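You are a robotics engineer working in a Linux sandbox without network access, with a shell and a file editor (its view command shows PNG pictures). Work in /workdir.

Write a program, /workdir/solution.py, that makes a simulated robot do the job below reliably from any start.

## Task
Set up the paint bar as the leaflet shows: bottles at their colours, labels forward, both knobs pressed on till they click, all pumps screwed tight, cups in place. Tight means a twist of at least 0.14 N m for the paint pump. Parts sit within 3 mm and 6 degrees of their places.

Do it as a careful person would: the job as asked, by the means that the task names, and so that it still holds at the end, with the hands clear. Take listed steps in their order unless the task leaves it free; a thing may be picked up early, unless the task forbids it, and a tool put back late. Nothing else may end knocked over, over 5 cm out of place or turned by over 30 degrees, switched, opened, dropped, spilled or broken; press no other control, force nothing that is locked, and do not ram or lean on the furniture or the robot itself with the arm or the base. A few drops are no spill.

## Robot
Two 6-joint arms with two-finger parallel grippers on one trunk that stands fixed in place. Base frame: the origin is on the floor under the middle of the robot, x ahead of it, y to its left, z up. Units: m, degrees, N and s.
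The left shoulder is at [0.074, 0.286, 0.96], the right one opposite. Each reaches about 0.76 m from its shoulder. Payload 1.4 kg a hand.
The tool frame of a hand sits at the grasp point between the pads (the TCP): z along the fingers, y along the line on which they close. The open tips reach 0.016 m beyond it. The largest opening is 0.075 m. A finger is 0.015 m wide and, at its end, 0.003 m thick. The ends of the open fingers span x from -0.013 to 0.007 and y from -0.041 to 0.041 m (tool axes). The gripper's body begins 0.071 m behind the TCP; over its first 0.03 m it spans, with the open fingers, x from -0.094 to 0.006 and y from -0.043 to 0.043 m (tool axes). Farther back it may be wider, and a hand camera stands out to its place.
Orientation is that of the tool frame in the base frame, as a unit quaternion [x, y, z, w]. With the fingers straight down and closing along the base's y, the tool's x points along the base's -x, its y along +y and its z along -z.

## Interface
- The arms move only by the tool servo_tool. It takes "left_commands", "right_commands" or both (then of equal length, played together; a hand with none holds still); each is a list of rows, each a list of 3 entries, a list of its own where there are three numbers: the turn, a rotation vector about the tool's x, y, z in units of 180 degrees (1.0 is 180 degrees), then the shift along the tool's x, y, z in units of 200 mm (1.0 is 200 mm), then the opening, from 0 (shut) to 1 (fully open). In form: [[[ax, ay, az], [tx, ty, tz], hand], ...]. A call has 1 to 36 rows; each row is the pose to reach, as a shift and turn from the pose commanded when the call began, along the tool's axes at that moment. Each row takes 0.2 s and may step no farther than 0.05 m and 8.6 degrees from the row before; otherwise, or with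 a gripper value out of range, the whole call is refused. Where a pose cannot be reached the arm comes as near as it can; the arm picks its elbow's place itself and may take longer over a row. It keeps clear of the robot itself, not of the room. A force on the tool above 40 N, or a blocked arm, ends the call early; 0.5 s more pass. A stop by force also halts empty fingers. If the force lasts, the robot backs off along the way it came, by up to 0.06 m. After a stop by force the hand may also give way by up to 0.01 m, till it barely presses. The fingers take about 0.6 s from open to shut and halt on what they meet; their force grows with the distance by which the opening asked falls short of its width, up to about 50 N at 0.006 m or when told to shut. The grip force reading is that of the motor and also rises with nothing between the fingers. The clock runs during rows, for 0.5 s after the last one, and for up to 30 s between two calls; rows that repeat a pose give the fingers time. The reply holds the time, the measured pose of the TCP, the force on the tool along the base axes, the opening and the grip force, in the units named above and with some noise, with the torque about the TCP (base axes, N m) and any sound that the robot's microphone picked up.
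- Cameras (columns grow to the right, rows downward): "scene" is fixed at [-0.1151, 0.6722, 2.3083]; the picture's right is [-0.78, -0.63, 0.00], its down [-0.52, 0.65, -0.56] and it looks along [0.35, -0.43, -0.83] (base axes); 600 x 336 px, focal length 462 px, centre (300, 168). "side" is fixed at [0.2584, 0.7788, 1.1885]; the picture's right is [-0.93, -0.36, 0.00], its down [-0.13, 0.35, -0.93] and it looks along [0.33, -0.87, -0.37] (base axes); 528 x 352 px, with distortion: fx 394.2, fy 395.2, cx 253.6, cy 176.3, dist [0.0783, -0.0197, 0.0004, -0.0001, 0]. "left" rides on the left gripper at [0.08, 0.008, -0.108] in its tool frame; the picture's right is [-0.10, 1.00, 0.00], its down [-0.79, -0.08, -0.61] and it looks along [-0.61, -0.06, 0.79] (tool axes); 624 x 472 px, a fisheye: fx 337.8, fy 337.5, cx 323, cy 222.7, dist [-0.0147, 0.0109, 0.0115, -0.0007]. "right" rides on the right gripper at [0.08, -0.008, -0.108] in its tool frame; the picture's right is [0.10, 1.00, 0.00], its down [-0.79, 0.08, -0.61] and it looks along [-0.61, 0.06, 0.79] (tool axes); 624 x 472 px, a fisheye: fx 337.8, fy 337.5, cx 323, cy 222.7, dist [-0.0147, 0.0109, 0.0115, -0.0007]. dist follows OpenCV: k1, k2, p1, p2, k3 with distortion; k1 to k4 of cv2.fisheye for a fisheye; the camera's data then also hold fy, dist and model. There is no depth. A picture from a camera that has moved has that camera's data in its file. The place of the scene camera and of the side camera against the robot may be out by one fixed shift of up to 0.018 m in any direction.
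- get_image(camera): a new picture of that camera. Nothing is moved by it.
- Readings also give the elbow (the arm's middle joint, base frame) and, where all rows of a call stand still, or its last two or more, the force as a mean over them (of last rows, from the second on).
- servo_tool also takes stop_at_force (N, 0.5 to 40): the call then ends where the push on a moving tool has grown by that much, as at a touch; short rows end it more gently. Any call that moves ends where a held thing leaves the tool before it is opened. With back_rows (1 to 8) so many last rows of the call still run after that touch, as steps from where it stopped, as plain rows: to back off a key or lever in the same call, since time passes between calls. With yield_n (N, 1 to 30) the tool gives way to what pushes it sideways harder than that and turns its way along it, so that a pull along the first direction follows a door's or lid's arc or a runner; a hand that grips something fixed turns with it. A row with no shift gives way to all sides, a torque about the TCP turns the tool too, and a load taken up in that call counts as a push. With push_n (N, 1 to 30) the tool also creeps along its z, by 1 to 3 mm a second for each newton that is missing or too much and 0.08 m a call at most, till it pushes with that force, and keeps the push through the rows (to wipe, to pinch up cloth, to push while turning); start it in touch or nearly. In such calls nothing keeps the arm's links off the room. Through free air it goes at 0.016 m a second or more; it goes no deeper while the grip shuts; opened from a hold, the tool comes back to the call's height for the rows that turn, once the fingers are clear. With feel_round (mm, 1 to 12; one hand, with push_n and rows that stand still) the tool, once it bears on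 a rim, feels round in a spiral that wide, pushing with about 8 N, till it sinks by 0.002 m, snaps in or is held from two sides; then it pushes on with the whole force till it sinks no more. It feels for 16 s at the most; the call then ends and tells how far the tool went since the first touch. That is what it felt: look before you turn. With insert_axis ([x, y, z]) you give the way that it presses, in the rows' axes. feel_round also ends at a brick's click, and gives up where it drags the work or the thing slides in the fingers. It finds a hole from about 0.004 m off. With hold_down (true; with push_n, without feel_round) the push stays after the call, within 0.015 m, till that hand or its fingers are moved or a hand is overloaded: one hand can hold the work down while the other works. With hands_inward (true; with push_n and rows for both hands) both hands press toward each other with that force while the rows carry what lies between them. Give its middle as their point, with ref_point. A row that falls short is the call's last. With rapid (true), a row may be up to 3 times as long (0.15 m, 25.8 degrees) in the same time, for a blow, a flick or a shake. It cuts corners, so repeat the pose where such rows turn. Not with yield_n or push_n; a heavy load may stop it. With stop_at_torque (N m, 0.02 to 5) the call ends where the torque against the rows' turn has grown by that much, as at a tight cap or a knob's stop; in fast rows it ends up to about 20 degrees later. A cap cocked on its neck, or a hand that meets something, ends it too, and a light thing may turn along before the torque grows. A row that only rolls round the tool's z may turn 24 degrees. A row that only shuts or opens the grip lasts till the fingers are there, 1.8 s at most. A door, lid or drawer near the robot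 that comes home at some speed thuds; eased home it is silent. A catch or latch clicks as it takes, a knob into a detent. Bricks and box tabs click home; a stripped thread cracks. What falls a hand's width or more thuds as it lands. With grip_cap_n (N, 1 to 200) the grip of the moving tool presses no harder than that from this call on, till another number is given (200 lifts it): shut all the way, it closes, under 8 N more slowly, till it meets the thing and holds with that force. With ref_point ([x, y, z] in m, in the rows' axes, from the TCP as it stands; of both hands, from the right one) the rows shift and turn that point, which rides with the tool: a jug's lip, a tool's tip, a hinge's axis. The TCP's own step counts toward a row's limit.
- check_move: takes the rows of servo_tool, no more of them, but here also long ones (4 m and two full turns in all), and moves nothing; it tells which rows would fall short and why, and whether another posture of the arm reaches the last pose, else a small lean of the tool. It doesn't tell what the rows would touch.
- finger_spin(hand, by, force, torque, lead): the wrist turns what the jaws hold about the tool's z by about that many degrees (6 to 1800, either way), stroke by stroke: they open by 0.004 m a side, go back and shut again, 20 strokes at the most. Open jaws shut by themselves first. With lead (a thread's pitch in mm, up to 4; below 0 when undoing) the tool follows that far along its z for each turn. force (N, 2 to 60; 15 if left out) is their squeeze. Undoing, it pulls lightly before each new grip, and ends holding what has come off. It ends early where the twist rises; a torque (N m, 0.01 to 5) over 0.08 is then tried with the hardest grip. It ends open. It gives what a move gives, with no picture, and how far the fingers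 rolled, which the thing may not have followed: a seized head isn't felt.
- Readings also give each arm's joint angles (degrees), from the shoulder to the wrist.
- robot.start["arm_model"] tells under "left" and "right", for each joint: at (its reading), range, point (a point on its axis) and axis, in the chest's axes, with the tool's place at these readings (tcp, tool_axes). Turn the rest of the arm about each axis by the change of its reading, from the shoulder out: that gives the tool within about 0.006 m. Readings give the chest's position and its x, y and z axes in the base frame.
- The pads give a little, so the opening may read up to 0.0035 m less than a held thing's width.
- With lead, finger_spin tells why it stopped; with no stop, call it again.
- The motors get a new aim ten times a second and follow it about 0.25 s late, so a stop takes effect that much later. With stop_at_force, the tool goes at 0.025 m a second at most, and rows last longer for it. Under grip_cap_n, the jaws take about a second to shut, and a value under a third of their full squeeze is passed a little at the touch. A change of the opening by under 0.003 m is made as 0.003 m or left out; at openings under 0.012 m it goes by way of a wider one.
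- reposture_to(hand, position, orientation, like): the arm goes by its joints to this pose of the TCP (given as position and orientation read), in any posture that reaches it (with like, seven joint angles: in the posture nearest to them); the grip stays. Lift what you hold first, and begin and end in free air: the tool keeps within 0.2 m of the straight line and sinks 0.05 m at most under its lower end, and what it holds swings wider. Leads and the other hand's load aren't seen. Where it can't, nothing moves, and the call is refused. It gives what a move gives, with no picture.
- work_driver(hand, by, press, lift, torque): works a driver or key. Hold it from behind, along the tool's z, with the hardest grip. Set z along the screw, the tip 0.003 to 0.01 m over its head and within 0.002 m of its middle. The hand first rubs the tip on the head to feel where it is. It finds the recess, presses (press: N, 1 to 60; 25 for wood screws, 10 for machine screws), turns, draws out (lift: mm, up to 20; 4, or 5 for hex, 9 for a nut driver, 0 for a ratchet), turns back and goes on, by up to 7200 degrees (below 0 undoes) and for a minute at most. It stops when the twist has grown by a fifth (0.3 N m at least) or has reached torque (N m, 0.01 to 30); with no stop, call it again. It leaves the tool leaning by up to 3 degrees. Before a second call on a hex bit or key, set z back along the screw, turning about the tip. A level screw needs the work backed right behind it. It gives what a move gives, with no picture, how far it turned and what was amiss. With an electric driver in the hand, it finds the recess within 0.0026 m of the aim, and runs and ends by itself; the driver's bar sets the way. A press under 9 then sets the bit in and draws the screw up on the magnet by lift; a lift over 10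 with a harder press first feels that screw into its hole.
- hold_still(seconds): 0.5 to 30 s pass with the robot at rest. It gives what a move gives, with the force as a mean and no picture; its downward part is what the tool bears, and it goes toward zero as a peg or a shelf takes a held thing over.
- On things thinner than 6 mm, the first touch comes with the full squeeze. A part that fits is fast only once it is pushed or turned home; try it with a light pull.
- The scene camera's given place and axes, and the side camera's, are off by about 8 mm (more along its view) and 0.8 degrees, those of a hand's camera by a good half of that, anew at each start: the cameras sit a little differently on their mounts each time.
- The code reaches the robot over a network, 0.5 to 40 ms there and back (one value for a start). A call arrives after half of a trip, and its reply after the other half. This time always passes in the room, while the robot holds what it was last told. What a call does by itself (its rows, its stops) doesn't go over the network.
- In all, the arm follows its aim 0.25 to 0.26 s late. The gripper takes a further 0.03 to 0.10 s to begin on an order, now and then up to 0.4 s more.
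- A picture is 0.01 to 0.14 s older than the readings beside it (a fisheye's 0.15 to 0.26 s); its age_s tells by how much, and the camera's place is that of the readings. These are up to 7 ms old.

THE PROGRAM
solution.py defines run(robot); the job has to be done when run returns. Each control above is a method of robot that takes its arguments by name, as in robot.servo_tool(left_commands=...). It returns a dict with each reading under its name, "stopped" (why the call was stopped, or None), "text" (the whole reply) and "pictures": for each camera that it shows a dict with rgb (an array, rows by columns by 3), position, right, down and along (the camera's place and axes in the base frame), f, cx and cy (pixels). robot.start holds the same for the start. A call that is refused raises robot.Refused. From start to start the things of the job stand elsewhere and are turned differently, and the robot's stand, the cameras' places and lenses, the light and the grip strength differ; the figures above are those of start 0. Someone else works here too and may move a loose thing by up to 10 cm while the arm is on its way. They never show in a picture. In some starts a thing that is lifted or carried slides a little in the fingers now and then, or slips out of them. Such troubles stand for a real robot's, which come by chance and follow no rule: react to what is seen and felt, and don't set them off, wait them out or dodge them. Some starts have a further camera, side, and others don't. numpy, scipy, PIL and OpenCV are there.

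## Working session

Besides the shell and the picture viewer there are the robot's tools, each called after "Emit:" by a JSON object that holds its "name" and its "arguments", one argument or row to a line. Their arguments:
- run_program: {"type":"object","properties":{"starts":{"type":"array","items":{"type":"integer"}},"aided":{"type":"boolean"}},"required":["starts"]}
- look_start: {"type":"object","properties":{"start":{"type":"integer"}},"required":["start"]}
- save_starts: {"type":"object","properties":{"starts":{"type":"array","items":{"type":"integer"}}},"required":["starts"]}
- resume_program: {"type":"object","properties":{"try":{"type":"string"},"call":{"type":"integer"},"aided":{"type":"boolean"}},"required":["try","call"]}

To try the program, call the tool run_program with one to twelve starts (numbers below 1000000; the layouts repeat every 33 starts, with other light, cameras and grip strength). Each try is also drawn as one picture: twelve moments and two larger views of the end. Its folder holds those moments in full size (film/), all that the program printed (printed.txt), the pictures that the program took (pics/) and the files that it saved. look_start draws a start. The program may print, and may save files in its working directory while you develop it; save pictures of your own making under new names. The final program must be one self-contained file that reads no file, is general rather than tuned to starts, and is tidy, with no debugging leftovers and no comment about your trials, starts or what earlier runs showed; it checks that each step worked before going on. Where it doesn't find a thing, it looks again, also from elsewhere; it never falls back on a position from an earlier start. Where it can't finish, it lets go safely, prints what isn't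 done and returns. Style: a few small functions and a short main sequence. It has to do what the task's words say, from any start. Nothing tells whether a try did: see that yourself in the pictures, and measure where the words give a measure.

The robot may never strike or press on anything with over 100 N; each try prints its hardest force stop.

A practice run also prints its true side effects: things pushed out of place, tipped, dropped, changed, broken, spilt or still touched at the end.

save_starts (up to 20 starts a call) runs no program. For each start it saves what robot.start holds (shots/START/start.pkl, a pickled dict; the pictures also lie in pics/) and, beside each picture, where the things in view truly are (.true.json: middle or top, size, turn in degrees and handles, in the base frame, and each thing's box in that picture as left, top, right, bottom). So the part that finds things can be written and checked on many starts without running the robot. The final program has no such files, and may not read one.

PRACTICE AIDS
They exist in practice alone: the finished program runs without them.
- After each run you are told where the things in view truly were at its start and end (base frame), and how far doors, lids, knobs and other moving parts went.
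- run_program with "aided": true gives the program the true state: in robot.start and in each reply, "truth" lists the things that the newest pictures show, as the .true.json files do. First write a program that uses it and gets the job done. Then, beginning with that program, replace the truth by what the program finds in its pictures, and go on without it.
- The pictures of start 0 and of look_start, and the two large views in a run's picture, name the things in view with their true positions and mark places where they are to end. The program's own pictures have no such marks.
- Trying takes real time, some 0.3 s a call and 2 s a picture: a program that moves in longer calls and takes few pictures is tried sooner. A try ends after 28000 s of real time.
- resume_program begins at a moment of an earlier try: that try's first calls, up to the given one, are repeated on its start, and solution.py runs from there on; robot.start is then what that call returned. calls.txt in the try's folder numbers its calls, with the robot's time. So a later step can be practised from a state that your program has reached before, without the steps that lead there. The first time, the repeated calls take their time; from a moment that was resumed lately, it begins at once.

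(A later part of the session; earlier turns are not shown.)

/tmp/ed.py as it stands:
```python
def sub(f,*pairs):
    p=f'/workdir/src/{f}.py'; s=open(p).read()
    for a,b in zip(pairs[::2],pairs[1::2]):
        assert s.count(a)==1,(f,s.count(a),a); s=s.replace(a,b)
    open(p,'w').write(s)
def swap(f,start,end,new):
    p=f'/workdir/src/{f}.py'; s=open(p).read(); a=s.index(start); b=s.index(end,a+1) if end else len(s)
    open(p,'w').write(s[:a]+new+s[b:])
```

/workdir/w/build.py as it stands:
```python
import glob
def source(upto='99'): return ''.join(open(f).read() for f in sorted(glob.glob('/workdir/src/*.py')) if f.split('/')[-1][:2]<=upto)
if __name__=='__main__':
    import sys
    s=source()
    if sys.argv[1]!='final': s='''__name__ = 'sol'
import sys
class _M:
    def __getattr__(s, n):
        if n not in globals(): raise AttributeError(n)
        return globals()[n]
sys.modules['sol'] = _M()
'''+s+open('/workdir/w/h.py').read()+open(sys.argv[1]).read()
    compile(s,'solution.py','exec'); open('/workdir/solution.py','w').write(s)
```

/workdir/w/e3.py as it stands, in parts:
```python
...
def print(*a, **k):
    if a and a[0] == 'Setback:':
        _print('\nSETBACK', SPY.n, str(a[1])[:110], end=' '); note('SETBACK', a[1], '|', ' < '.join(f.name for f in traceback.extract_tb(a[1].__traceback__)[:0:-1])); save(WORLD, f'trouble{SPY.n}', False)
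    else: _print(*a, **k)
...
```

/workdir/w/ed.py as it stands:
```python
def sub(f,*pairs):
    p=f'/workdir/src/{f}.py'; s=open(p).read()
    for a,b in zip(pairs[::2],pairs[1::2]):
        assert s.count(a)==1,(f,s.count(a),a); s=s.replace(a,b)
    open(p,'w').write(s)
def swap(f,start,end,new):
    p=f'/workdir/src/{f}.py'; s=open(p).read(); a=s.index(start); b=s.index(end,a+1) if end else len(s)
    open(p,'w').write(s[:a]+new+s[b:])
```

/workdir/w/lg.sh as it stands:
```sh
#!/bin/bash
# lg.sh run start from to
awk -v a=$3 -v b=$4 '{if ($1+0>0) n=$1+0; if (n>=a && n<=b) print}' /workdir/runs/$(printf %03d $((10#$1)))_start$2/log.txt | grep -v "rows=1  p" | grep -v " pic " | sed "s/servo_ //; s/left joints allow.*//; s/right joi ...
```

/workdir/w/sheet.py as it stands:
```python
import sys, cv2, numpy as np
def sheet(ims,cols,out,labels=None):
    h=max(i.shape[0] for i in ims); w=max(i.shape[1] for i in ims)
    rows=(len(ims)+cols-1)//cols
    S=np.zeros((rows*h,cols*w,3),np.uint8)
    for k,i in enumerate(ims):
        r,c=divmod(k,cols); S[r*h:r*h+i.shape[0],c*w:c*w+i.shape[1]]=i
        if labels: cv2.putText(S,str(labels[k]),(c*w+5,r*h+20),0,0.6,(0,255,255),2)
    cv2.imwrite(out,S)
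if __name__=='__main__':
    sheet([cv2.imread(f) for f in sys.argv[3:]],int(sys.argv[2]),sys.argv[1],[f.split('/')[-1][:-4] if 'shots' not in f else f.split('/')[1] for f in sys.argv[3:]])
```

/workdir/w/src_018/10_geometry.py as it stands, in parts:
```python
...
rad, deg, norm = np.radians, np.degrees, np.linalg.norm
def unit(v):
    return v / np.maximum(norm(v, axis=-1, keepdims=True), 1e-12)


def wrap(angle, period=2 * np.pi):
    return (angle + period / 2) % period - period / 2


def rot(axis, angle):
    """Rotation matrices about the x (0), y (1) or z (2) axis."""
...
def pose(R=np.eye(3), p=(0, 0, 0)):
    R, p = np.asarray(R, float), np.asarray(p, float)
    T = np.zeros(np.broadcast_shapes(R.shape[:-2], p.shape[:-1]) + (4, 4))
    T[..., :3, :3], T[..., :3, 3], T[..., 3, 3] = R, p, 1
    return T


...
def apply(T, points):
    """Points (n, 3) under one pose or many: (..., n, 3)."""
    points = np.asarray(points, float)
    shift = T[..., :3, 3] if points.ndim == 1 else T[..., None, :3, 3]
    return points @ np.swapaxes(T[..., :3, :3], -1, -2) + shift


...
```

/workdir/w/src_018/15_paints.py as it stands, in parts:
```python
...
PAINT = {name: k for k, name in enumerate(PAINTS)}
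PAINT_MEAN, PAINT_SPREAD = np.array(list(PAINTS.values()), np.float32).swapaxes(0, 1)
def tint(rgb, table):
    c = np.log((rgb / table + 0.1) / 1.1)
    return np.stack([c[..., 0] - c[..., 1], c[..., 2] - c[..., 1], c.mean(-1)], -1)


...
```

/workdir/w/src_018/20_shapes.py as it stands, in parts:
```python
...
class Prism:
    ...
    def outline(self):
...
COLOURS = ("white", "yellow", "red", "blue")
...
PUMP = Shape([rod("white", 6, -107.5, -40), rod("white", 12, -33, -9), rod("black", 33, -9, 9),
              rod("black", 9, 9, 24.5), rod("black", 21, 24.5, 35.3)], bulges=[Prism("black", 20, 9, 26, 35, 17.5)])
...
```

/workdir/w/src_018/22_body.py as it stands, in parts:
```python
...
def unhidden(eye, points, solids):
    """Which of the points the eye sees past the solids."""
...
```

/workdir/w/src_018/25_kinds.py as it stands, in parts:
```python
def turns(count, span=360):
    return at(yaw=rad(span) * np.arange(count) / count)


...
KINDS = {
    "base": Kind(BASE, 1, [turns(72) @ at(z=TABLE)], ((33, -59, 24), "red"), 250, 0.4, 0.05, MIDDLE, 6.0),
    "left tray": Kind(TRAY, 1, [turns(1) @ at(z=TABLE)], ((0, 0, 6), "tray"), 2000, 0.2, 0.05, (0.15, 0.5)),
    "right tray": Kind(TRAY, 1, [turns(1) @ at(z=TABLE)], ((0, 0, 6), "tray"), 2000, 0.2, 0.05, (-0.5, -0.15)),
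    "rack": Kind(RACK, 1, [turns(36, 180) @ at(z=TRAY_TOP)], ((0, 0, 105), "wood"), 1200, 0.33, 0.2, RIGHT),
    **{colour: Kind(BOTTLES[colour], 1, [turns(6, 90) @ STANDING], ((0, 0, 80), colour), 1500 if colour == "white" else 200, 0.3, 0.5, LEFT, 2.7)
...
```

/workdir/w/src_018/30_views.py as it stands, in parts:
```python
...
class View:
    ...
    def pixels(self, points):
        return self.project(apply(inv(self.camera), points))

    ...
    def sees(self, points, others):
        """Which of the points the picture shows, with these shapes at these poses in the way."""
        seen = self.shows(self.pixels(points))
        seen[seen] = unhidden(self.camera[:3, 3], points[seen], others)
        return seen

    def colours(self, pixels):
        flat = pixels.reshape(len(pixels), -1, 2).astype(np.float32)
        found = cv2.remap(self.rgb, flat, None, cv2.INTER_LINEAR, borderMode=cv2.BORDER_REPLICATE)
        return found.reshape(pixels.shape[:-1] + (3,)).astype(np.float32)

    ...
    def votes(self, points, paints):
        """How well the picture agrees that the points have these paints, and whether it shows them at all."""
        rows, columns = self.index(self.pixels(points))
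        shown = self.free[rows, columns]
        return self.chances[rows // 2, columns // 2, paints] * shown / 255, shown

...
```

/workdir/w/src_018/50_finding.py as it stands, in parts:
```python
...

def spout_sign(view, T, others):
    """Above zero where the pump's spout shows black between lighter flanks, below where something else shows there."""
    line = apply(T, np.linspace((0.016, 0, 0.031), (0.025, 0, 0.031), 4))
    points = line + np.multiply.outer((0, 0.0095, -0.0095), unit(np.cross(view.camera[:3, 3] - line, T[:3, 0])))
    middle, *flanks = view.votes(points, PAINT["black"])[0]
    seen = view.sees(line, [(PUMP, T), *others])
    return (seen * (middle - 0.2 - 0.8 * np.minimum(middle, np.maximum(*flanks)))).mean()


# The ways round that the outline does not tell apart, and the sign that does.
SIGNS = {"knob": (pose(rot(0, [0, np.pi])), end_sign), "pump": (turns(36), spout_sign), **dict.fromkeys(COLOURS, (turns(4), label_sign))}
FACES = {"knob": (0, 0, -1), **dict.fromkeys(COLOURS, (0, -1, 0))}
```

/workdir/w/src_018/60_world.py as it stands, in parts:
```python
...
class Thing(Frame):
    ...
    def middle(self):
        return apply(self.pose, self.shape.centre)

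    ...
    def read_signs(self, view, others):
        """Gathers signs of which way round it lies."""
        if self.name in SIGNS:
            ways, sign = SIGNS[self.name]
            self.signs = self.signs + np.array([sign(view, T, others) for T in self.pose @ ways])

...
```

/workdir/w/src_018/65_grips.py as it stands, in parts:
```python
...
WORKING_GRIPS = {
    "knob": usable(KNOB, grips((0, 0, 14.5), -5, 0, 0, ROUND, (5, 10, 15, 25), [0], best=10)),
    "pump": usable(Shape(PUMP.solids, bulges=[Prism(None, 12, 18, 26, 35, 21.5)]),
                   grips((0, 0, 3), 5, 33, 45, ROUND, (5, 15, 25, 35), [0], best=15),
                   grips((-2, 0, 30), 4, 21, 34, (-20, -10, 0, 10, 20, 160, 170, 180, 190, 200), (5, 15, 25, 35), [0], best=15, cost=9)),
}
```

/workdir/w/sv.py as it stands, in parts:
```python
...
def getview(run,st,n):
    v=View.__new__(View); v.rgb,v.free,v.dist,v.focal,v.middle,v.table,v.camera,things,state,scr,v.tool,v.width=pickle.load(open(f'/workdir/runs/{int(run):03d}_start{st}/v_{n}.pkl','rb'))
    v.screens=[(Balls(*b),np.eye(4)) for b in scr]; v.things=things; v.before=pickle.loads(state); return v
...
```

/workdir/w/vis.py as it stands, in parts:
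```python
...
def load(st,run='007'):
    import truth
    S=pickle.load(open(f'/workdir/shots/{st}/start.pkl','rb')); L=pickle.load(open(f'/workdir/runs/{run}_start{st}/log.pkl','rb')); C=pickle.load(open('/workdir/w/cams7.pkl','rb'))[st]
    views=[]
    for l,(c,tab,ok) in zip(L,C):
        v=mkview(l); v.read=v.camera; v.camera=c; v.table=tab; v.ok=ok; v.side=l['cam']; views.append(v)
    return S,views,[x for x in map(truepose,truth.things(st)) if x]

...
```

```bash
cd /workdir/w && cat > t61.py <<'E'
from sv import *
O=pickle.load(open('spout.pkl','rb')); rng=np.random.default_rng(int(sys.argv[1])); ims=[];lab=[]
for i in rng.permutation(len(O))[:30]:
    st,n,x,k,d,el,sg,T=O[i]; v=getview(18,st,n); c=v.pixels(apply(T,np.array([0,0,0.025]))); h=int(338*0.04/d); s=110/h
    im=cv2.warpAffine(v.rgb[...,::-1],np.array([[s,0,110-s*c[0]],[0,s,110-s*c[1]]]),(220,220),flags=cv2.INTER_CUBIC); im=(255*(im/255)**0.65).astype(np.uint8)
    for Q,col in((T,(0,255,0)),(T@turns(36)[sg.argmax()],(0,0,255))):
        for p in v.pixels(apply(Q,np.array([(0.016,0,0.031),(0.025,0,0.031)]))): cv2.circle(im,tuple(((p-c)*s+110).astype(int).tolist()),2,col,-1)
    ims.append(im); lab.append(f'{st}.{n} e{el:.0f} {sg.max():.1f}')
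sheet(ims,6,'a.png',lab)
E
python t61.py 0
```

```text
(no output)
```

View /workdir/w/a.png

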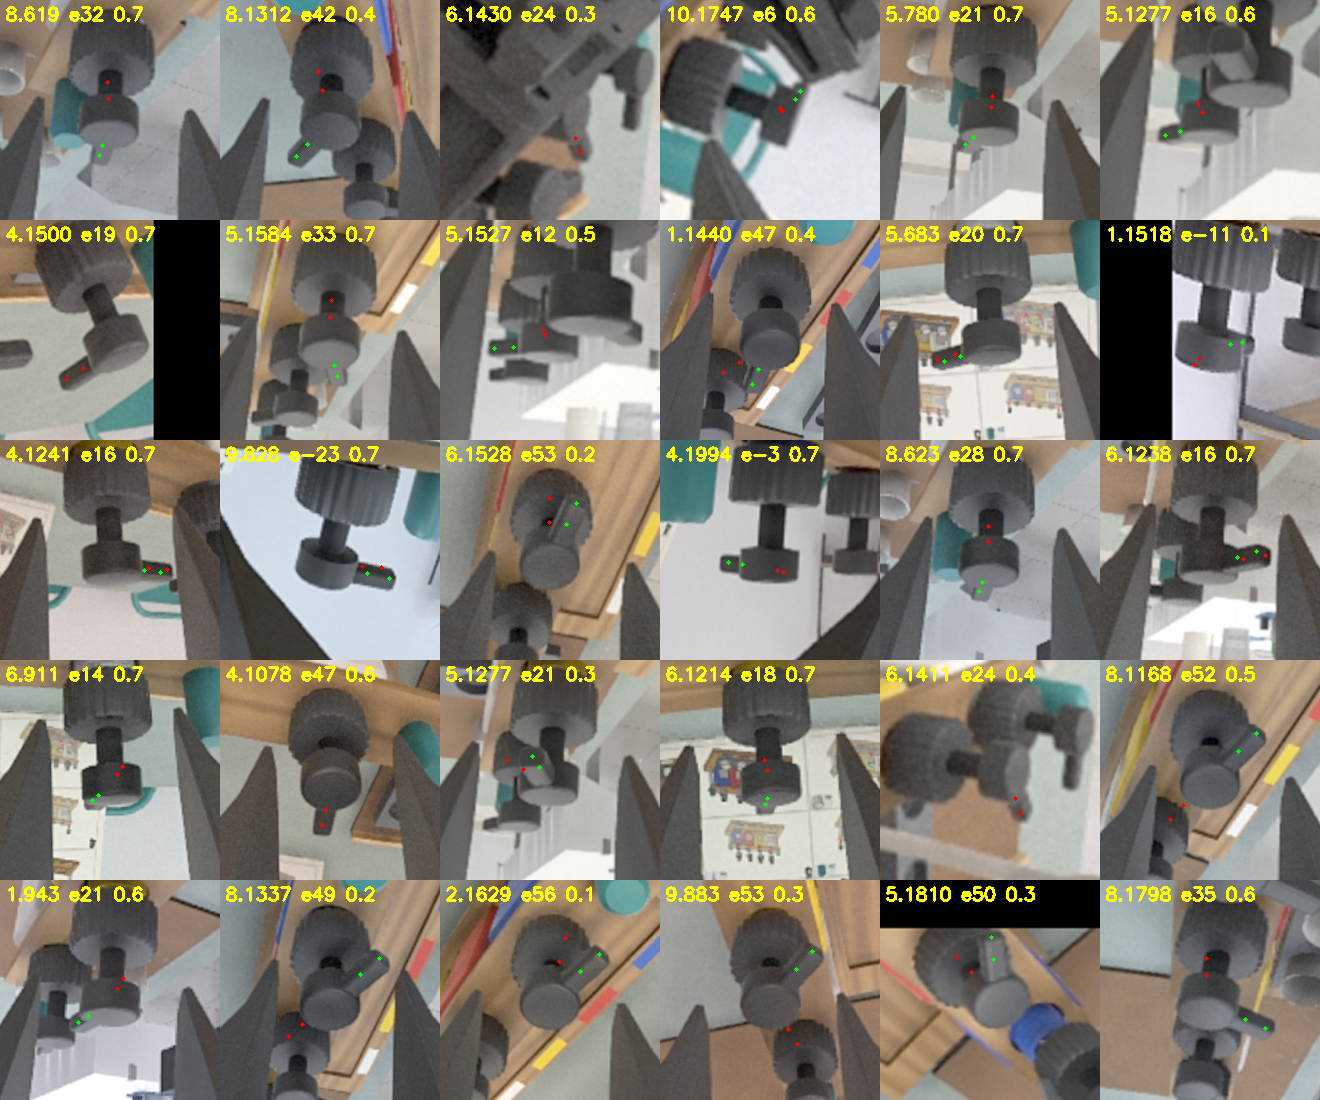

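```bash
cd /workdir/w && grep -n -A22 "^def unhidden" ../src/*.py | cut -d- -f3- ; cat > t62.py <<'E'
from sv import *
O=pickle.load(open('spout.pkl','rb'))
def sign2(view,T,others,base=0.35,m=0.003):
    eye, line = view.camera[:3, 3], apply(T, np.linspace((0.015, 0, 0.031), (0.025, 0, 0.031), 5))
    across = unit(np.cross(eye - line, T[:3, 0]))
    points = line + np.multiply.outer((0, 0.009, -0.009), across)
    middle, *flanks = view.votes(points, PAINT["black"])[0]
    dark = [(PUMP, T)] + [each for each in others if each[0] is PUMP or isinstance(each[0], Balls)]
    near = line + np.multiply.outer((m,-m,0.009,-0.009), across)
    clear = unhidden(eye, (2.5*near-1.5*eye).reshape(-1,3), dark).reshape(4,-1)
    seen = view.sees(line, others) & clear[0] & clear[1]
    blot = (np.array(flanks)*clear[2:]).sum(0)/np.maximum(clear[2:].sum(0),1)
    return (seen*(middle-base-(1-base)*np.minimum(middle,blot))).mean()
R=[]
for st,n,x,k,d,el,sg,T in O:
    v=getview(18,st,n); others=v.screens+[(KINDS[nm].shape,Q) for nm,Q in v.things if norm(Q[:3,3]-T[:3,3])>1e-6]
    R.append(np.array([sign2(v,Q,others) for Q in T@turns(36)]))
R=np.array(R); pickle.dump(R,open('spout2.pkl','wb'))
e=(R.argmax(1)*10+180)%360-180; mx=R.max(1); el=np.array([o[5] for o in O])
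for a,b in((-90,0),(0,20),(20,35),(35,50),(50,90)):
    m=(el>=a)&(el<b); print(a,b,m.sum(),'bad strong',((abs(e[m])>30)&(mx[m]>0.15)).sum(),'good strong',((abs(e[m])<=30)&(mx[m]>0.15)).sum(),'true<-0.1',(R[m][:,[35,0,1]].max(1)<-0.1).sum(), 'mean at true %.2f, at false %.2f'%(R[m][:,0].mean(),R[m][:,4:33].mean()))
E
time python t62.py
```

```text
../src/22_body.py:73:def unhidden(eye, points, solids):
    """Which of the points the eye sees past the solids."""
    seen = np.ones(len(points), bool)
    for shape, T in solids:
        rays, centre = points[seen] - eye, apply(T, shape.centre) - eye
        if (norm(np.cross(unit(rays), centre), axis=1) < norm(shape.half)).any():
            seen[seen] = ~shape.hides(apply(inv(T), eye), apply(inv(T), points[seen]))
    return seen


-90 0 31 bad strong 1 good strong 22 true<-0.1 0 mean at true 0.22, at false -0.18
0 20 130 bad strong 7 good strong 50 true<-0.1 0 mean at true 0.14, at false -0.16
20 35 128 bad strong 2 good strong 35 true<-0.1 7 mean at true 0.06, at false -0.17
35 50 107 bad strong 7 good strong 32 true<-0.1 0 mean at true 0.07, at false -0.16
50 90 108 bad strong 4 good strong 25 true<-0.1 5 mean at true -0.01, at false -0.19
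real	0m41.488s
user	0m41.210s
sys	0m0.240s
```

```bash
cd /workdir/w && cat ../src/15_paints.py | sed -n 1,39p; cat > t63.py <<'E'
from sv import *
O=pickle.load(open('spout.pkl','rb')); C=[]
for st,n,x,k,d,el,sg,T0 in O:
    view=getview(18,st,n); others=view.screens+[(KINDS[nm].shape,Q) for nm,Q in view.things if norm(Q[:3,3]-T0[:3,3])>1e-6]
    T=T0@turns(36); eye=view.camera[:3,3]; line=apply(T,np.linspace((0.015, 0, 0.031), (0.025, 0, 0.031), 5))
    across=unit(np.cross(eye-line,T[:,None,:3,0])); pts=line+np.multiply.outer((0,0.009,-0.009,0.003,-0.003),across)
    dark=[(PUMP,T0)]+[e for e in others if e[0] is PUMP or isinstance(e[0],Balls)]
    clear=unhidden(eye,(2.5*pts-1.5*eye).reshape(-1,3),dark).reshape(5,36,5); seen=view.sees(line.reshape(-1,3),others).reshape(36,5)
    col=view.colours(view.pixels(pts[:3])); ref=view.colours(view.pixels(apply(T0,np.array([[[0,0,0.035],[0,0,0.03],[0,0,0.]]]))))[0]
    C.append((clear,seen,col,ref,view.votes(pts[:3],PAINT['black'])[0],view.table))
pickle.dump(C,open('spout3.pkl','wb'))
E
python t63.py
```

```text
# ---------------------------------------------------------------- colours

# Mean and spread of each paint against the table top: red over green, blue over green, brightness (as logs).
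PAINTS = {
    "table": ((0.0, 0.0, -0.1), (0.03, 0.03, 0.22)),
    "tray": ((0.31, -0.22, -0.55), (0.045, 0.05, 0.22)),
    "wood": ((0.31, -0.33, -0.3), (0.05, 0.07, 0.32)),
    "slate": ((0.06, 0.055, -0.55), (0.035, 0.035, 0.33)),
    "cup": ((0.11, -0.02, -0.25), (0.05, 0.04, 0.25)),
    "teal": ((-0.55, 0.0, -0.6), (0.2, 0.07, 0.3)),
    "black": ((0.07, 0.03, -1.1), (0.05, 0.05, 0.35)),
    "white": ((0.1, 0.0, 0.17), (0.035, 0.035, 0.27)),
    "yellow": ((0.25, -1.4, -0.4), (0.08, 0.3, 0.35)),
    "red": ((1.05, -0.1, -0.75), (0.22, 0.1, 0.3)),
    "blue": ((-0.3, 0.66, -0.65), (0.15, 0.15, 0.3)),
    "steel": ((0.18, -0.11, -0.42), (0.09, 0.12, 0.3)),
}
PAINT = {name: k for k, name in enumerate(PAINTS)}
PAINT_MEAN, PAINT_SPREAD = np.array(list(PAINTS.values()), np.float32).swapaxes(0, 1)


def tint(rgb, table):
    c = np.log((rgb / table + 0.1) / 1.1)
    return np.stack([c[..., 0] - c[..., 1], c[..., 2] - c[..., 1], c.mean(-1)], -1)


def strangeness(tints, paint):
    return (((tints - PAINT_MEAN[paint]) / PAINT_SPREAD[paint]) ** 2).sum(-1)


def table_colour(rgb):
    """The table top's colour, told from the rest by its hue against the grey of the hand."""
    pixels = rgb.reshape(-1, 3)[::7] + 1.0
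    logs = np.log(pixels / (rgb[395:465, 260:360].mean((0, 1)) + 1))
    hues = logs[:, ::2] - logs[:, 1:2]
    match = (abs(hues - (-0.11, -0.03)) < (0.06, 0.08)).all(1) & (pixels[:, 1] > 70)
    return np.median(pixels[match] if match.any() else pixels, 0)
```

```bash
cd /workdir/w && cat > t64.py <<'E'
from vis import *
O=pickle.load(open('spout.pkl','rb')); C=pickle.load(open('spout3.pkl','rb')); el=np.array([o[5] for o in O])
def ev(name,f,base=0.35):
    R=[]
    for c in C:
        clear,seen=c[:2]; b=f(c); mid,fl=b[0],b[1:]
        blot=(fl*clear[1:3]).sum(0)/np.maximum(clear[1:3].sum(0),1)
        R.append((seen*clear[3]*clear[4]*(mid-base-(1-base)*np.minimum(mid,blot))).mean(1))
    R=np.array(R); e=(R.argmax(1)*10+180)%360-180; mx=R.max(1); s=name
    for a,b in((-90,20),(20,45),(45,90)):
        m=(el>=a)&(el<b); s+=' | bad %d good %d neg %d t %.2f f %.2f'%(((abs(e[m])>30)&(mx[m]>0.15)).sum(),((abs(e[m])<=30)&(mx[m]>0.15)).sum(),(R[m][:,[35,0,1]].max(1)<-0.1).sum(),R[m][:,0].mean(),R[m][:,4:33].mean())
    print(s)
ev('votes',lambda c:c[4])
def lum(c,hi,soft,ch):
    t=tint(c[2],c[5]); r=tint(c[3],c[5]); return np.clip((r[:,2].max()+hi-t[...,2])/soft,0,1)*np.clip(2-norm(t[...,:2]-r[:,:2].mean(0),axis=-1)/ch,0,1)
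for hi,soft,ch in((0.3,0.15,0.08),(0.4,0.15,0.08),(0.5,0.2,0.08),(0.4,0.15,0.12),(0.25,0.1,0.12)): ev(f'{hi} {soft} {ch}',lambda c:lum(c,hi,soft,ch))
def ab(c,hi,soft,ch):
    t=tint(c[2],c[5]); return np.clip((hi-t[...,2])/soft,0,1)*np.clip(2-norm(t[...,:2]-(0.07,0.03),axis=-1)/ch,0,1)
for hi,soft,ch in((-0.4,0.2,0.1),(-0.3,0.2,0.1),(-0.5,0.2,0.1)): ev(f'abs {hi} {soft} {ch}',lambda c:ab(c,hi,soft,ch))
E
python t64.py
```

```text
votes | bad 8 good 72 neg 0 t 0.16 f -0.17 | bad 5 good 50 neg 7 t 0.05 f -0.17 | bad 8 good 42 neg 5 t 0.03 f -0.18
0.3 0.15 0.08 | bad 33 good 92 neg 0 t 0.27 f -0.13 | bad 30 good 86 neg 0 t 0.20 f -0.15 | bad 6 good 96 neg 0 t 0.24 f -0.17
0.4 0.15 0.08 | bad 41 good 92 neg 0 t 0.26 f -0.12 | bad 43 good 82 neg 0 t 0.20 f -0.13 | bad 8 good 97 neg 0 t 0.26 f -0.17
0.5 0.2 0.08 | bad 43 good 95 neg 0 t 0.25 f -0.10 | bad 50 good 74 neg 0 t 0.19 f -0.12 | bad 9 good 97 neg 0 t 0.26 f -0.17
0.4 0.15 0.12 | bad 44 good 93 neg 0 t 0.26 f -0.11 | bad 46 good 82 neg 0 t 0.20 f -0.13 | bad 9 good 96 neg 0 t 0.25 f -0.17
0.25 0.1 0.12 | bad 31 good 94 neg 0 t 0.27 f -0.13 | bad 31 good 85 neg 0 t 0.20 f -0.14 | bad 8 good 93 neg 0 t 0.24 f -0.17
abs -0.4 0.2 0.1 | bad 22 good 94 neg 0 t 0.27 f -0.15 | bad 16 good 79 neg 2 t 0.18 f -0.16 | bad 9 good 96 neg 0 t 0.25 f -0.17
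abs -0.3 0.2 0.1 | bad 25 good 93 neg 0 t 0.28 f -0.14 | bad 26 good 82 neg 0 t 0.20 f -0.15 | bad 10 good 99 neg 0 t 0.26 f -0.16
abs -0.5 0.2 0.1 | bad 16 good 91 neg 0 t 0.26 f -0.15 | bad 13 good 70 neg 2 t 0.17 f -0.16 | bad 8 good 93 neg 0 t 0.21 f -0.17
```

```bash
cd /workdir/w && W=150 ./lg.sh 18 9 1070 1098 | grep -v "^#" | tail -12; python sv.py 18 9 1098:pump:110 1225:pump:110 1462:pump:110
```

```text
1083 t=1379.0 l rows=10 p=[427.4 -6.8 900.6] F=[0.0, -0.6, 1.5] w=32.5 err=[ 0.7 0.1 -0.3] 0.5 P[-0. -0. -2.]
1084 t=1381.1 l rows=8 p=[430.2 -5.6 901.2] F=[0.0, -0.6, 1.1] w=32.5 err=[ 0.7 -0.1 0.2] 0.1 P[-0. -0. -2.]
1085 t=1383.2 l rows=8 p=[432.9 -5.6 900.7] F=[-1.8, -0.4, 0.9] w=32.5 err=[ 0.2 -0.1 0.1] 0.3 P[-0. -0. -2.]
1086 t=1384.2 l rows=2 p=[433.1 -5.9 901.2] F=[-0.5, 0.1, 1.3] w=32.5 err=[ 0.2 -0.3 0.5] 0.2 P[0. 0. 0.]
1087 t=1385.1 l rows=1 {'grip_cap_n': 200} p=[433.3 -6.3 900.8] F=[0.2, -0.1, 0.5] w=45.5 
1088 t=1386.6 l rows=5 p=[441.2 16.9 933.3] F=[0.3, 0.6, -1.2] w=45.5 err=[ 0. 1.3 -0.1] 0.1 
1089 t=1387.5 l rows=1 {'grip_cap_n': 200} p=[441.2 16.9 933.4] F=[0.4, -0.4, -0.5] w=45.5 
1090 t=1388.7 l rows=3 p=[425.9 29.1 974.6] F=[-0.1, 0.1, -0.3] w=45.5 err=[0.7 0.4 1.1] 0.2 
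1091 t=1394.4 l rows=26 p=[388.9 -14.8 970.6] F=[0.2, 1.3, -0.3] w=45.5 err=[-0.8 -1.5 2.2] 0.5 
1092 t=1395.5 l rows=3 p=[404.1 -28. 928.5] F=[-0.3, 0.0, -0.2] w=45.5 err=[-0. -0.8 0.1] 0.5 
1095 t=1397.7 l rows=3 p=[417. -24.3 913.1] F=[-0.7, 0.8, 0.5] w=45.5 err=[ 2.2 -4. 0.2] 1.0 
1096 t=1398.6 l rows=2 p=[416.8 -21.3 913.2] F=[1.1, -0.7, 0.0] w=45.5 err=[ 2. -0.9 0.3] 0.5 
```

View /workdir/w/a.png

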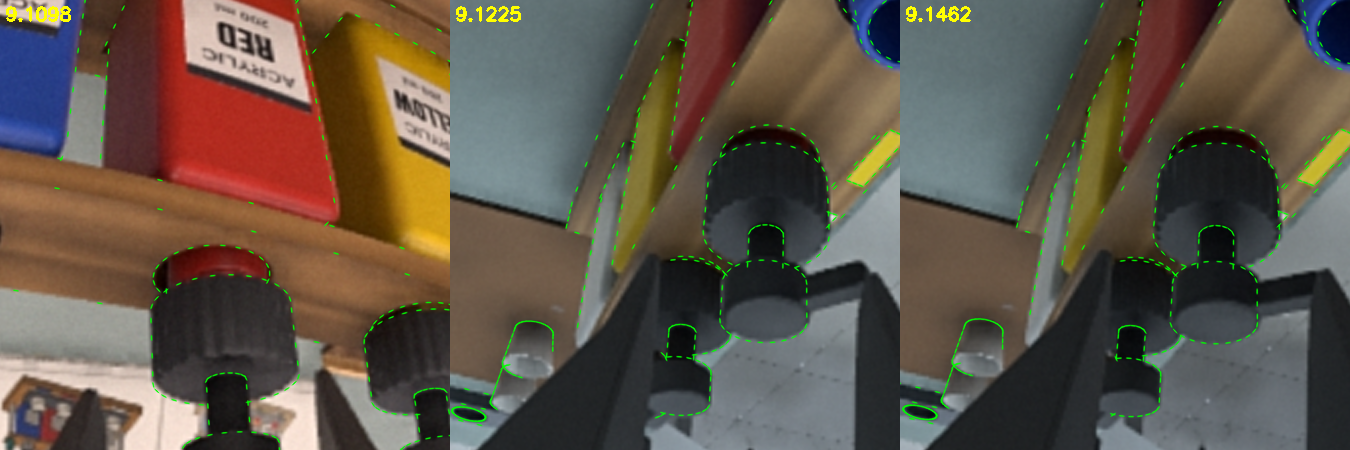

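```bash
cd /workdir/w && python - <<'E'
from ed import *
swap('50_finding','def spout_sign','# The ways round that','''def spout_signs(view, poses, others):
    """Above zero where the pump's spout shows black between lighter flanks, below where something else shows there.
    Where a pump or an arm is behind it, black tells nothing."""
    eye, line = view.camera[:3, 3], apply(poses, np.linspace((0.015, 0, 0.031), (0.025, 0, 0.031), 5))
    points = line + np.multiply.outer((0, 0.009, -0.009, 0.003, -0.003), unit(np.cross(eye - line, poses[:, None, :3, 0])))
    dark = [(PUMP, poses[0])] + [each for each in others if each[0] is PUMP or isinstance(each[0], Balls)]
    clear = unhidden(eye, (2.5 * points - 1.5 * eye).reshape(-1, 3), dark).reshape(points.shape[:-1])
    tints = tint(view.colours(view.pixels(points[:3])), view.table) - PAINT_MEAN[PAINT["black"]]
    middle, *flanks = np.clip(3.2 - 5 * tints[..., 2], 0, 1) * np.clip(2 - 10 * norm(tints[..., :2], axis=-1), 0, 1)
    blot = np.minimum(middle, (flanks * clear[1:3]).sum(0) / np.maximum(clear[1:3].sum(0), 1))
    seen = view.sees(line.reshape(-1, 3), others).reshape(middle.shape) & clear[3:].all(0)
    return (seen * (middle - 0.35 - 0.65 * blot)).mean(1) * (0.4 + abs(unit(eye - poses[0, :3, 3]) @ poses[0, :3, 2]))


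def one_by_one(sign):
    return lambda view, poses, others: np.array([sign(view, T, others) for T in poses])


''')
sub('50_finding','''SIGNS = {"knob": (pose(rot(0, [0, np.pi])), end_sign), "pump": (turns(36), spout_sign), **dict.fromkeys(COLOURS, (turns(4), label_sign))}''',
'''SIGNS = {"knob": (pose(rot(0, [0, np.pi])), one_by_one(end_sign)), "pump": (turns(36), spout_signs),
         **dict.fromkeys(COLOURS, (turns(4), one_by_one(label_sign)))}''')
sub('60_world','''            ways, sign = SIGNS[self.name]
            self.signs = self.signs + np.array([sign(view, T, others) for T in self.pose @ ways])''','''            ways, signs = SIGNS[self.name]
            self.signs = self.signs + signs(view, self.pose @ ways, others)''')
E
cat > t65.py <<'E'
from sv import *
O=pickle.load(open('spout.pkl','rb')); G={}
for st,n,x,k,d,el,sg,T in O:
    if k!='stroke': continue
    v=getview(18,st,n); others=v.screens+[(KINDS[nm].shape,Q) for nm,Q in v.things if norm(Q[:3,3]-T[:3,3])>1e-6]
    G.setdefault((st,round(x,3)),[]).append(spout_signs(v,T@turns(36),others))
for k,R in G.items():
    c=np.cumsum(R,0)[1::2]; print(k,(c.argmax(1)*10+180)%360-180,c.max(1).round(1))
g=WORKING_GRIPS['pump']; g=g[g['cost']<5]; P=g['pose']; t=deg(np.arccos(-P[:,2,2])).round(); a=deg(np.arctan2(-P[:,1,0],-P[:,0,0])).round()
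a=wrap(deg(np.arctan2(P[:,1,0],P[:,0,0])),360).round()
for T in np.unique(t): print(T,np.sort(a[t==T]).astype(int).tolist())
E
time python t65.py
```

```text
(1, np.float64(-0.099)) [0 0 0 0] [1.6 1.6 1.6 1.6]
(1, np.float64(-0.033)) [-10 -10 -10 -10 -10 -10] [0.5 1.6 1.6 1.8 1.8 2.2]
(1, np.float64(0.033)) [-10 -10 -10 -10] [0.8 1.2 1.3 2. ]
(1, np.float64(0.099)) [10 10 10 10 10] [1.5 1.5 1.6 1.6 2.2]
(2, np.float64(-0.099)) [-10   0   0   0   0   0] [0.7 0.7 0.7 0.7 1.6 1.5]
(2, np.float64(-0.033)) [0 0 0 0 0 0] [1.1 1.1 1.8 2.8 2.8 2.6]
(2, np.float64(0.033)) [10  0  0  0  0] [1.6 1.7 2.2 3.1 4.6]
(2, np.float64(0.099)) [  0 -10   0   0   0] [0.  1.1 2.5 2.8 3. ]
(4, np.float64(-0.099)) [0 0 0 0 0] [1.6 1.6 3.2 3.2 4.8]
(4, np.float64(-0.033)) [170 170   0   0   0   0] [0.1 0.1 0.7 1.8 2.6 2.6]
(4, np.float64(0.033)) [-170  -30   10   10  -10  -10] [0.1 0.3 0.  0.  0.  1.4]
(4, np.float64(0.099)) [160 -10 -10 -10   0] [0.4 0.8 1.1 1.1 2.2]
(5, np.float64(-0.099)) [0 0 0 0 0 0 0] [1.1 2.2 2.2 2.4 3.6 3.6 3.7]
(5, np.float64(-0.033)) [-10 -10 -10 -10 -10 -10 -10] [0.5 0.5 0.7 0.7 0.7 0.8 0.8]
(5, np.float64(0.033)) [0 0 0 0 0 0] [0.3 0.3 0.7 1.6 1.6 1.4]
(6, np.float64(-0.099)) [-180    0    0  -10  -10] [0.2 0.1 0.8 1.6 1.5]
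(6, np.float64(-0.033)) [10 10 10 10 10 10 10] [0.2 0.2 0.7 0.6 1.4 1.4 1.5]
(6, np.float64(0.033)) [0 0 0 0 0] [0.  0.  0.  0.  1.1]
(8, np.float64(-0.099)) [-10 -10 -10   0  10 -10] [1.1 1.3 1.3 2.1 1.8 3.2]
(8, np.float64(-0.033)) [  0   0 -10 -10 -10] [1.6 1.8 1.9 3.  3. ]
(8, np.float64(0.033)) [0 0 0 0] [1.4 1.5 3.1 3.4]
(8, np.float64(0.099)) [-10   0 -10   0   0] [0.5 1.7 2.3 3.6 3.7]
(9, np.float64(-0.099)) [-10 -10   0   0] [1.6 1.6 3.2 3.2]
(9, np.float64(-0.033)) [  0 -10 -10 -10] [0.  0.4 1.9 1.9]
(9, np.float64(0.033)) [10] [0.7]
(10, np.float64(-0.099)) [0 0 0 0 0] [1.2 1.2 2.1 2.5 4.1]
(10, np.float64(-0.033)) [-10   0 -10 -10   0   0] [0.4 1.5 1.6 1.6 2.6 2.5]
(10, np.float64(0.033)) [0 0 0 0] [1.1 1.1 1.6 2.1]
(10, np.float64(0.099)) [  0   0 -10 -10] [0.  0.  0.2 0.2]
5.0 [-180, -170, -160, -40, -30, -20, -10, 0, 10, 20, 30, 40, 160, 170]
15.0 [-180, -170, -160, -30, -20, -10, 0, 10, 20, 30, 160, 170]
25.0 [-180, -170, -160, -20, -10, 0, 10, 20, 160, 170]
35.0 [-180, -170, -160, -150, -20, -10, 0, 10, 20, 150, 160, 170]
real	0m2.421s
user	0m2.229s
sys	0m0.179s
```

```bash
cd /workdir && for a in "5 1700 1865" "5 880 1036" "4 740 864"; do echo "== $a"; W=150 w/lg.sh 18 $a | grep -E "^# (peck|sits|take|width|SETB)" | sed 's/# peck //; s/ sunk//' | tr '\n' ';' | cut -c1-1800; echo; done; for s in 1 2 3 4 5 6 8 9 10; do echo -n "$s: "; grep -E "^#  (peck|take|done)" runs/018_start$s/log.txt | awk '/take/{n=$3} /peck/{c++; if ($NF>4) {printf "%s%d ", substr(n,1,2), c; c=0}}'; echo; done
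```

```text
== 5 1700 1865
[ 3. -0.] 1.0;[0. 0.] 6.3;[0. 0.] 0.8;[1.1 1.1] 1.2;[-1.1 -1.1] 0.3;[-1.1 1.1] 1.1;[ 1.1 -1.1] 0.4;[0. 3.] 1.1;[-0. -3.] 0.1;[-3. 0.] 0.6;[ 3. -0.] 0.3;[0. 0.] 8.4;[0. 0.] 1.7;[1.1 1.1] 1.6;[-1.1 -1.1] -0.1;[-1.1 1.1] 1.3;[ 1.1 -1.1] 1.3;[0. 3.] 1.6;[-0. -3.] -0.4;[-3. 0.] 0.2;[ 3. -0.] 1.5;# SETBACK the pump does not sit in its seat | insert < install;# SETBACK there is no room for the pump | lay_aside < free_hands;

== 5 880 1036
[-3. 0.] -1.4;[ 3. -0.] -1.4;[0. 0.] 7.6;[0. 0.] -0.5;[1.1 1.1] -1.2;[-1.1 -1.1] -1.1;[-1.1 1.1] -1.3;[ 1.1 -1.1] -1.1;[0. 3.] -1.1;[-0. -3.] -1.1;[-3. 0.] -1.1;[ 3. -0.] -1.3;[0. 0.] 6.4;[0. 0.] -0.3;[1.1 1.1] -0.4;[-1.1 -1.1] -0.7;[-1.1 1.1] -0.9;[ 1.1 -1.1] -0.9;[0. 3.] -0.9;[-0. -3.] -0.9;[-3. 0.] -1.1;[ 3. -0.] -1.1;# SETBACK the pump does not sit in its seat | insert < install;

== 4 740 864
[0. 0.] 0.2;[1.1 1.1] 0.7;[-1.1 -1.1] 0.6;[-1.1 1.1] 0.6;[ 1.1 -1.1] 0.6;[0. 3.] 1.2;[-0. -3.] 1.1;[-3. 0.] 1.2;[ 3. -0.] 1.6;[0. 0.] 7.6;[0. 0.] -0.1;[1.1 1.1] -0.3;[-1.1 -1.1] 0.3;[-1.1 1.1] 0.5;[ 1.1 -1.1] 0.3;[0. 3.] 0.4;[-0. -3.] 0.4;[-3. 0.] 0.8;[ 3. -0.] 0.3;# SETBACK the pump does not sit in its seat | insert < install;

1: pl1 kn1 kn3 pu1 pu1 pu1 pu10 pu1 pu1 pu1 pu5 pu1 pu7 cu1 cu1 cu1 cu1 
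2: pl2 kn3 kn3 kn1 pu1 pu1 pu1 pu3 pu1 pu4 pu1 pu3 
3: pl9 kn1 kn1 pu1 pu10 pu8 pu1 pu1 pu1 pu3 pu1 pu3 cu8 cu2 cu1 cu1 
4: pl2 kn1 kn1 pu1 pu10 pu10 pu10 pu1 pu1 pu1 pu1 pu1 pu1 pu1 cu1 cu1 cu1 cu1 
5: pl3 kn1 kn5 pu1 pu3 pu1 pu10 pu10 pu10 pu10 pu5 pu1 pu1 pu1 pu10 pu10 
6: pl1 kn1 kn1 kn10 kn1 kn1 kn1 pu1 pu1 pu1 pu1 pu1 pu3 
8: pl1 kn1 kn4 pu1 pu1 pu1 pu10 pu3 pu1 pu1 pu1 pu2 cu1 cu1 cu1 cu1 cu1 
9: pl1 kn1 kn5 kn5 pu1 pu4 pu1 pu1 pu1 pu5 
10: pl1 kn5 kn5 pu1 pu1 pu1 pu1 pu1 pu10 pu3 pu1 pu5 cu1 cu1 cu1 cu1 
```

```bash
cd /workdir && W=170 w/lg.sh 18 5 1795 1835 | sed -E 's/ (red|yel|whi|kno|pla) [0-9.]+\/[0-9]+!?\([0-9]+\)//g'
```

```text
# look 1795 r bas 0.64/108(0) pum 0.44/43(1)
# look 1797 l bas 0.74/83(1) pum 0.49/94(2) pum 0.65/55(1)
1798 t=2246.8 r rows=2 p=[ 480.7 -183.9 1012.7] F=[-0.8, -0.2, 0.9] w=31.6 err=[-1.5 -0.4 1.6] 0.3 
1799 t=2247.8 r rows=2 p=[ 482.4 -185.4 1011.3] F=[-1.7, 1.0, 0.2] w=31.6 err=[-0.4 0.2 0.2] 0.1 
# look 1801 r bas 0.59/107(2) pum 0.42/43(1)
# look 1803 l bas 0.71/86(0) pum 0.48/97(2) pum 0.67/55(0)
1804 t=2250.7 r rows=2 p=[ 483.4 -185.4 1006.4] F=[0.4, -0.5, 0.4] w=31.6 err=[ 0.6 -0.6 -0.8] 0.3 
1805 t=2252.2 r rows=5 p=[ 483.2 -187.4 995.8] F=[-0.2, -0.4, -0.2] w=31.6 err=[-0.1 -0.6 -1.4] 0.3 P[-0. -0. -0.5]
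# peck [0. 0.] sunk 8.4
1806 t=2255.2 r rows=12 p=[ 483. -187. 911.7] F=[-0.1, 0.0, -0.4] w=31.6 err=[ 0.6 -0.3 -1.1] 0.1 
# look 1808 r bas 0.68/104(0) pum 0.51/44(0) pum 0.58/14(0) pum 0.59/63(0)
# look 1810 l bas 0.73/86(0) pum 0.52/59(1) pum 0.70/55(0)
1811 t=2258.2 r rows=2 p=[ 480.3 -185.9 911.8] F=[-1.2, -0.3, -0.1] w=31.6 err=[-1.2 -1.3 -1.6] 0.3 
1812 t=2259.2 r rows=2 p=[ 480.9 -186. 912.3] F=[1.3, 0.2, -1.2] w=31.6 err=[-1.2 0.7 -1.1] 0.4 
# look 1814 r bas 0.70/102(0) pum 0.49/44(1) pum 0.60/14(0) pum 0.57/63(0)
# look 1816 l bas 0.71/86(0) pum 0.52/60(0) pum 0.69/55(0)
1817 t=2262.2 r rows=2 p=[ 481.7 -185.7 908.4] F=[0.3, -0.1, 0.3] w=31.6 err=[ 0.1 -1. -1.1] 0.2 
1818 t=2263.2 r rows=2 p=[ 481.8 -186.3 909.3] F=[-0.4, -0.1, 0.0] w=31.6 err=[-0.4 0.4 -0.2] 0.1 
1819 t=2265.5 r rows=9 p=[ 483.8 -186.1 904.9] F=[-0.9, 0.2, 3.1] w=31.6 err=[1.7 0.6 5.4] 0.6 P[-0. -0. -0.5]
# peck [0. 0.] sunk 1.7
1820 t=2266.6 r rows=3 p=[ 483.3 -187.1 908.8] F=[1.0, 0.2, -1.4] w=31.6 err=[ 1.1 -0.5 -1.8] 0.1 
1821 t=2268.9 r rows=9 p=[ 483.3 -187.5 905. ] F=[-1.0, -0.9, 3.5] w=31.6 err=[0.2 0.2 5.5] 0.6 P[-0. -0. -0.5]
# peck [1.1 1.1] sunk 1.6
1822 t=2270.0 r rows=3 p=[ 482.8 -187.5 909.3] F=[0.5, 0.3, -0.7] w=31.6 err=[-0.4 0.1 -1.2] 0.5 
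1823 t=2270.9 r rows=2 p=[ 482.3 -185.5 913.1] F=[0.9, -0.9, -0.5] w=31.6 err=[ 1.3 -0.1 3.5] 0.6 
1824 t=2271.9 r rows=2 p=[ 479.5 -182.7 908.5] F=[0.6, -0.4, 0.1] w=31.6 err=[-1. 0.7 -1. ] 0.3 
1825 t=2272.8 r rows=2 p=[ 478.6 -183.6 908.3] F=[-0.4, -0.1, 0.2] w=31.6 err=[-1.9 -0.3 -1.2] 0.3 
1826 t=2273.7 r rows=2 p=[ 482.2 -184.7 912.4] F=[-1.0, 0.6, -0.3] w=31.6 err=[ 1.4 -0.2 2.9] 0.3 
1827 t=2275.6 r rows=7 p=[ 482.6 -184.4 906.6] F=[-0.8, -1.1, 2.9] w=31.6 err=[1.7 0.8 7.1] 1.2 P[-0. -0. -0.5]
# peck [-1.1 -1.1] sunk -0.1
1828 t=2276.7 r rows=3 p=[ 481.1 -184.7 909.4] F=[0.2, -0.6, -0.5] w=31.6 err=[ 0.1 0.6 -1.1] 0.6 
1829 t=2277.7 r rows=2 p=[ 483.8 -185.3 910.6] F=[-1.6, 0.7, -0.3] w=31.6 err=[ 0.7 -0.1 1.1] 0.5 
1830 t=2278.6 r rows=2 p=[ 483.7 -184.9 910.5] F=[0.7, -1.0, -0.3] w=31.6 err=[ 1. -1.1 1. ] 0.2 
1831 t=2279.5 r rows=2 p=[ 482.5 -184. 907.7] F=[0.8, -0.5, -0.9] w=31.6 err=[-0.3 0.1 -1.8] 0.3 
1832 t=2280.4 r rows=2 p=[ 482.1 -183.9 907.9] F=[-0.3, 0.4, -0.8] w=31.6 err=[-0.4 -0.8 -1.6] 0.3 
1833 t=2282.1 r rows=6 p=[ 483.3 -183. 905.3] F=[-0.7, 0.1, 2.5] w=31.6 err=[0.9 0.1 5.8] 0.6 P[-0. -0. -0.5]
# peck [-1.1 1.1] sunk 1.3
1834 t=2283.3 r rows=3 p=[ 481.2 -181.4 909.8] F=[-1.2, 0.9, -0.8] w=31.6 err=[-1.4 1.7 -0.7] 0.3 
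1835 t=2284.2 r rows=2 p=[ 480.4 -183.9 911.1] F=[0.5, -0.4, -0.6] w=31.6 err=[0. 1.3 1.6] 0.2 
```

```bash
cd /workdir/w && cat > crop.py <<'E'
# crop.py run st n... : enlarge round the held/highest pump (or named thing), with and without overlay
from sv import *
def crop(run,st,n,name='pump',half=0.035,z=-0.005):
    v=getview(run,st,n); B=[T for nm,T in v.things if nm=='base'][0]
    P=max((T for nm,T in v.things if nm==name),key=lambda T:T[2,3]); p=apply(P,np.array([0,0,z])); c=v.pixels(p); s=170/(338*half/norm(p-v.camera[:3,3]))
    S=[(KINDS[n].shape,T) for n,T in v.things if 'tray' not in n and n!='leaflet']
    im=cv2.warpAffine(v.rgb[...,::-1],np.array([[s,0,170-s*c[0]],[0,s,170-s*c[1]]]),(340,340),flags=cv2.INTER_CUBIC); im=(255*(im/255)**0.7).astype(np.uint8)
    for shape,T in S:
        px=v.outline(shape,T,[o for o in S+v.screens if o[1] is not T])[0]
        for q in px: cv2.circle(im,tuple(((q-c)*s+170).astype(int).tolist()),1,(0,255,0),-1)
    return im
if __name__=='__main__':
    ims=[];lab=[];run,st=sys.argv[1:3]; name='pump'
    for a in sys.argv[3:]:
        if '/' in a: run,st=a.split('/')
        elif a.isalpha(): name=a
        else: ims.append(crop(run,st,a,name)); lab.append(f'{st}.{a}')
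    sheet(ims,4,'a.png',lab)
E
for a in "5 880 1036" "4 740 864" "1 700 817"; do W=150 ./lg.sh 18 $a | grep -E "^# (look|peck .0. 0)" | awk '{if ($2=="look") printf "%s ",$3; else printf "P%s ",$NF}'; echo; done; python crop.py 18 5 1814 1816 1759 1761
```

```text
894 896 900 902 904 906 P7.6 911 913 P-0.5 962 964 968 970 P6.4 975 977 980 982 985 987 P-0.3 
P0.2 795 797 P7.6 804 806 809 811 P-0.1 
700 705 710 713 719 731 733 735 737 740 742 P13.5 747 749 P-1.0 807 809 P9.3 815 817 Traceback (most recent call last):
  File "/workdir/w/crop.py", line 17, in <module>
    else: ims.append(crop(run,st,a,name)); lab.append(f'{st}.{a}')
                     ~~~~^^^^^^^^^^^^^^^
  File "/workdir/w/crop.py", line 4, in crop
    v=getview(run,st,n); B=[T for nm,T in v.things if nm=='base'][0]
  File "/workdir/w/sv.py", line 4, in getview
    v=View.__new__(View); v.rgb,v.free,v.dist,v.focal,v.middle,v.table,v.camera,things,state,scr,v.tool,v.width=pickle.load(open(f'/workdir/runs/{int(run):03d}_start{st}/v_{n}.pkl','rb'))
                                                                                                                            ~~~~^^^^^^^^^^^^^^^^^^^^^^^^^^^^^^^^^^^^^^^^^^^^^^^^^^^^^^^^^^
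FileNotFoundError: [Errno 2] No such file or directory: '/workdir/runs/018_start5/v_1759.pkl'
```

```bash
cd /workdir/w && python crop.py 18 5 1814 1816 911 913 985 987 18/4 809 811 18/1 747 749 815 817
```

```text
(no output)
```

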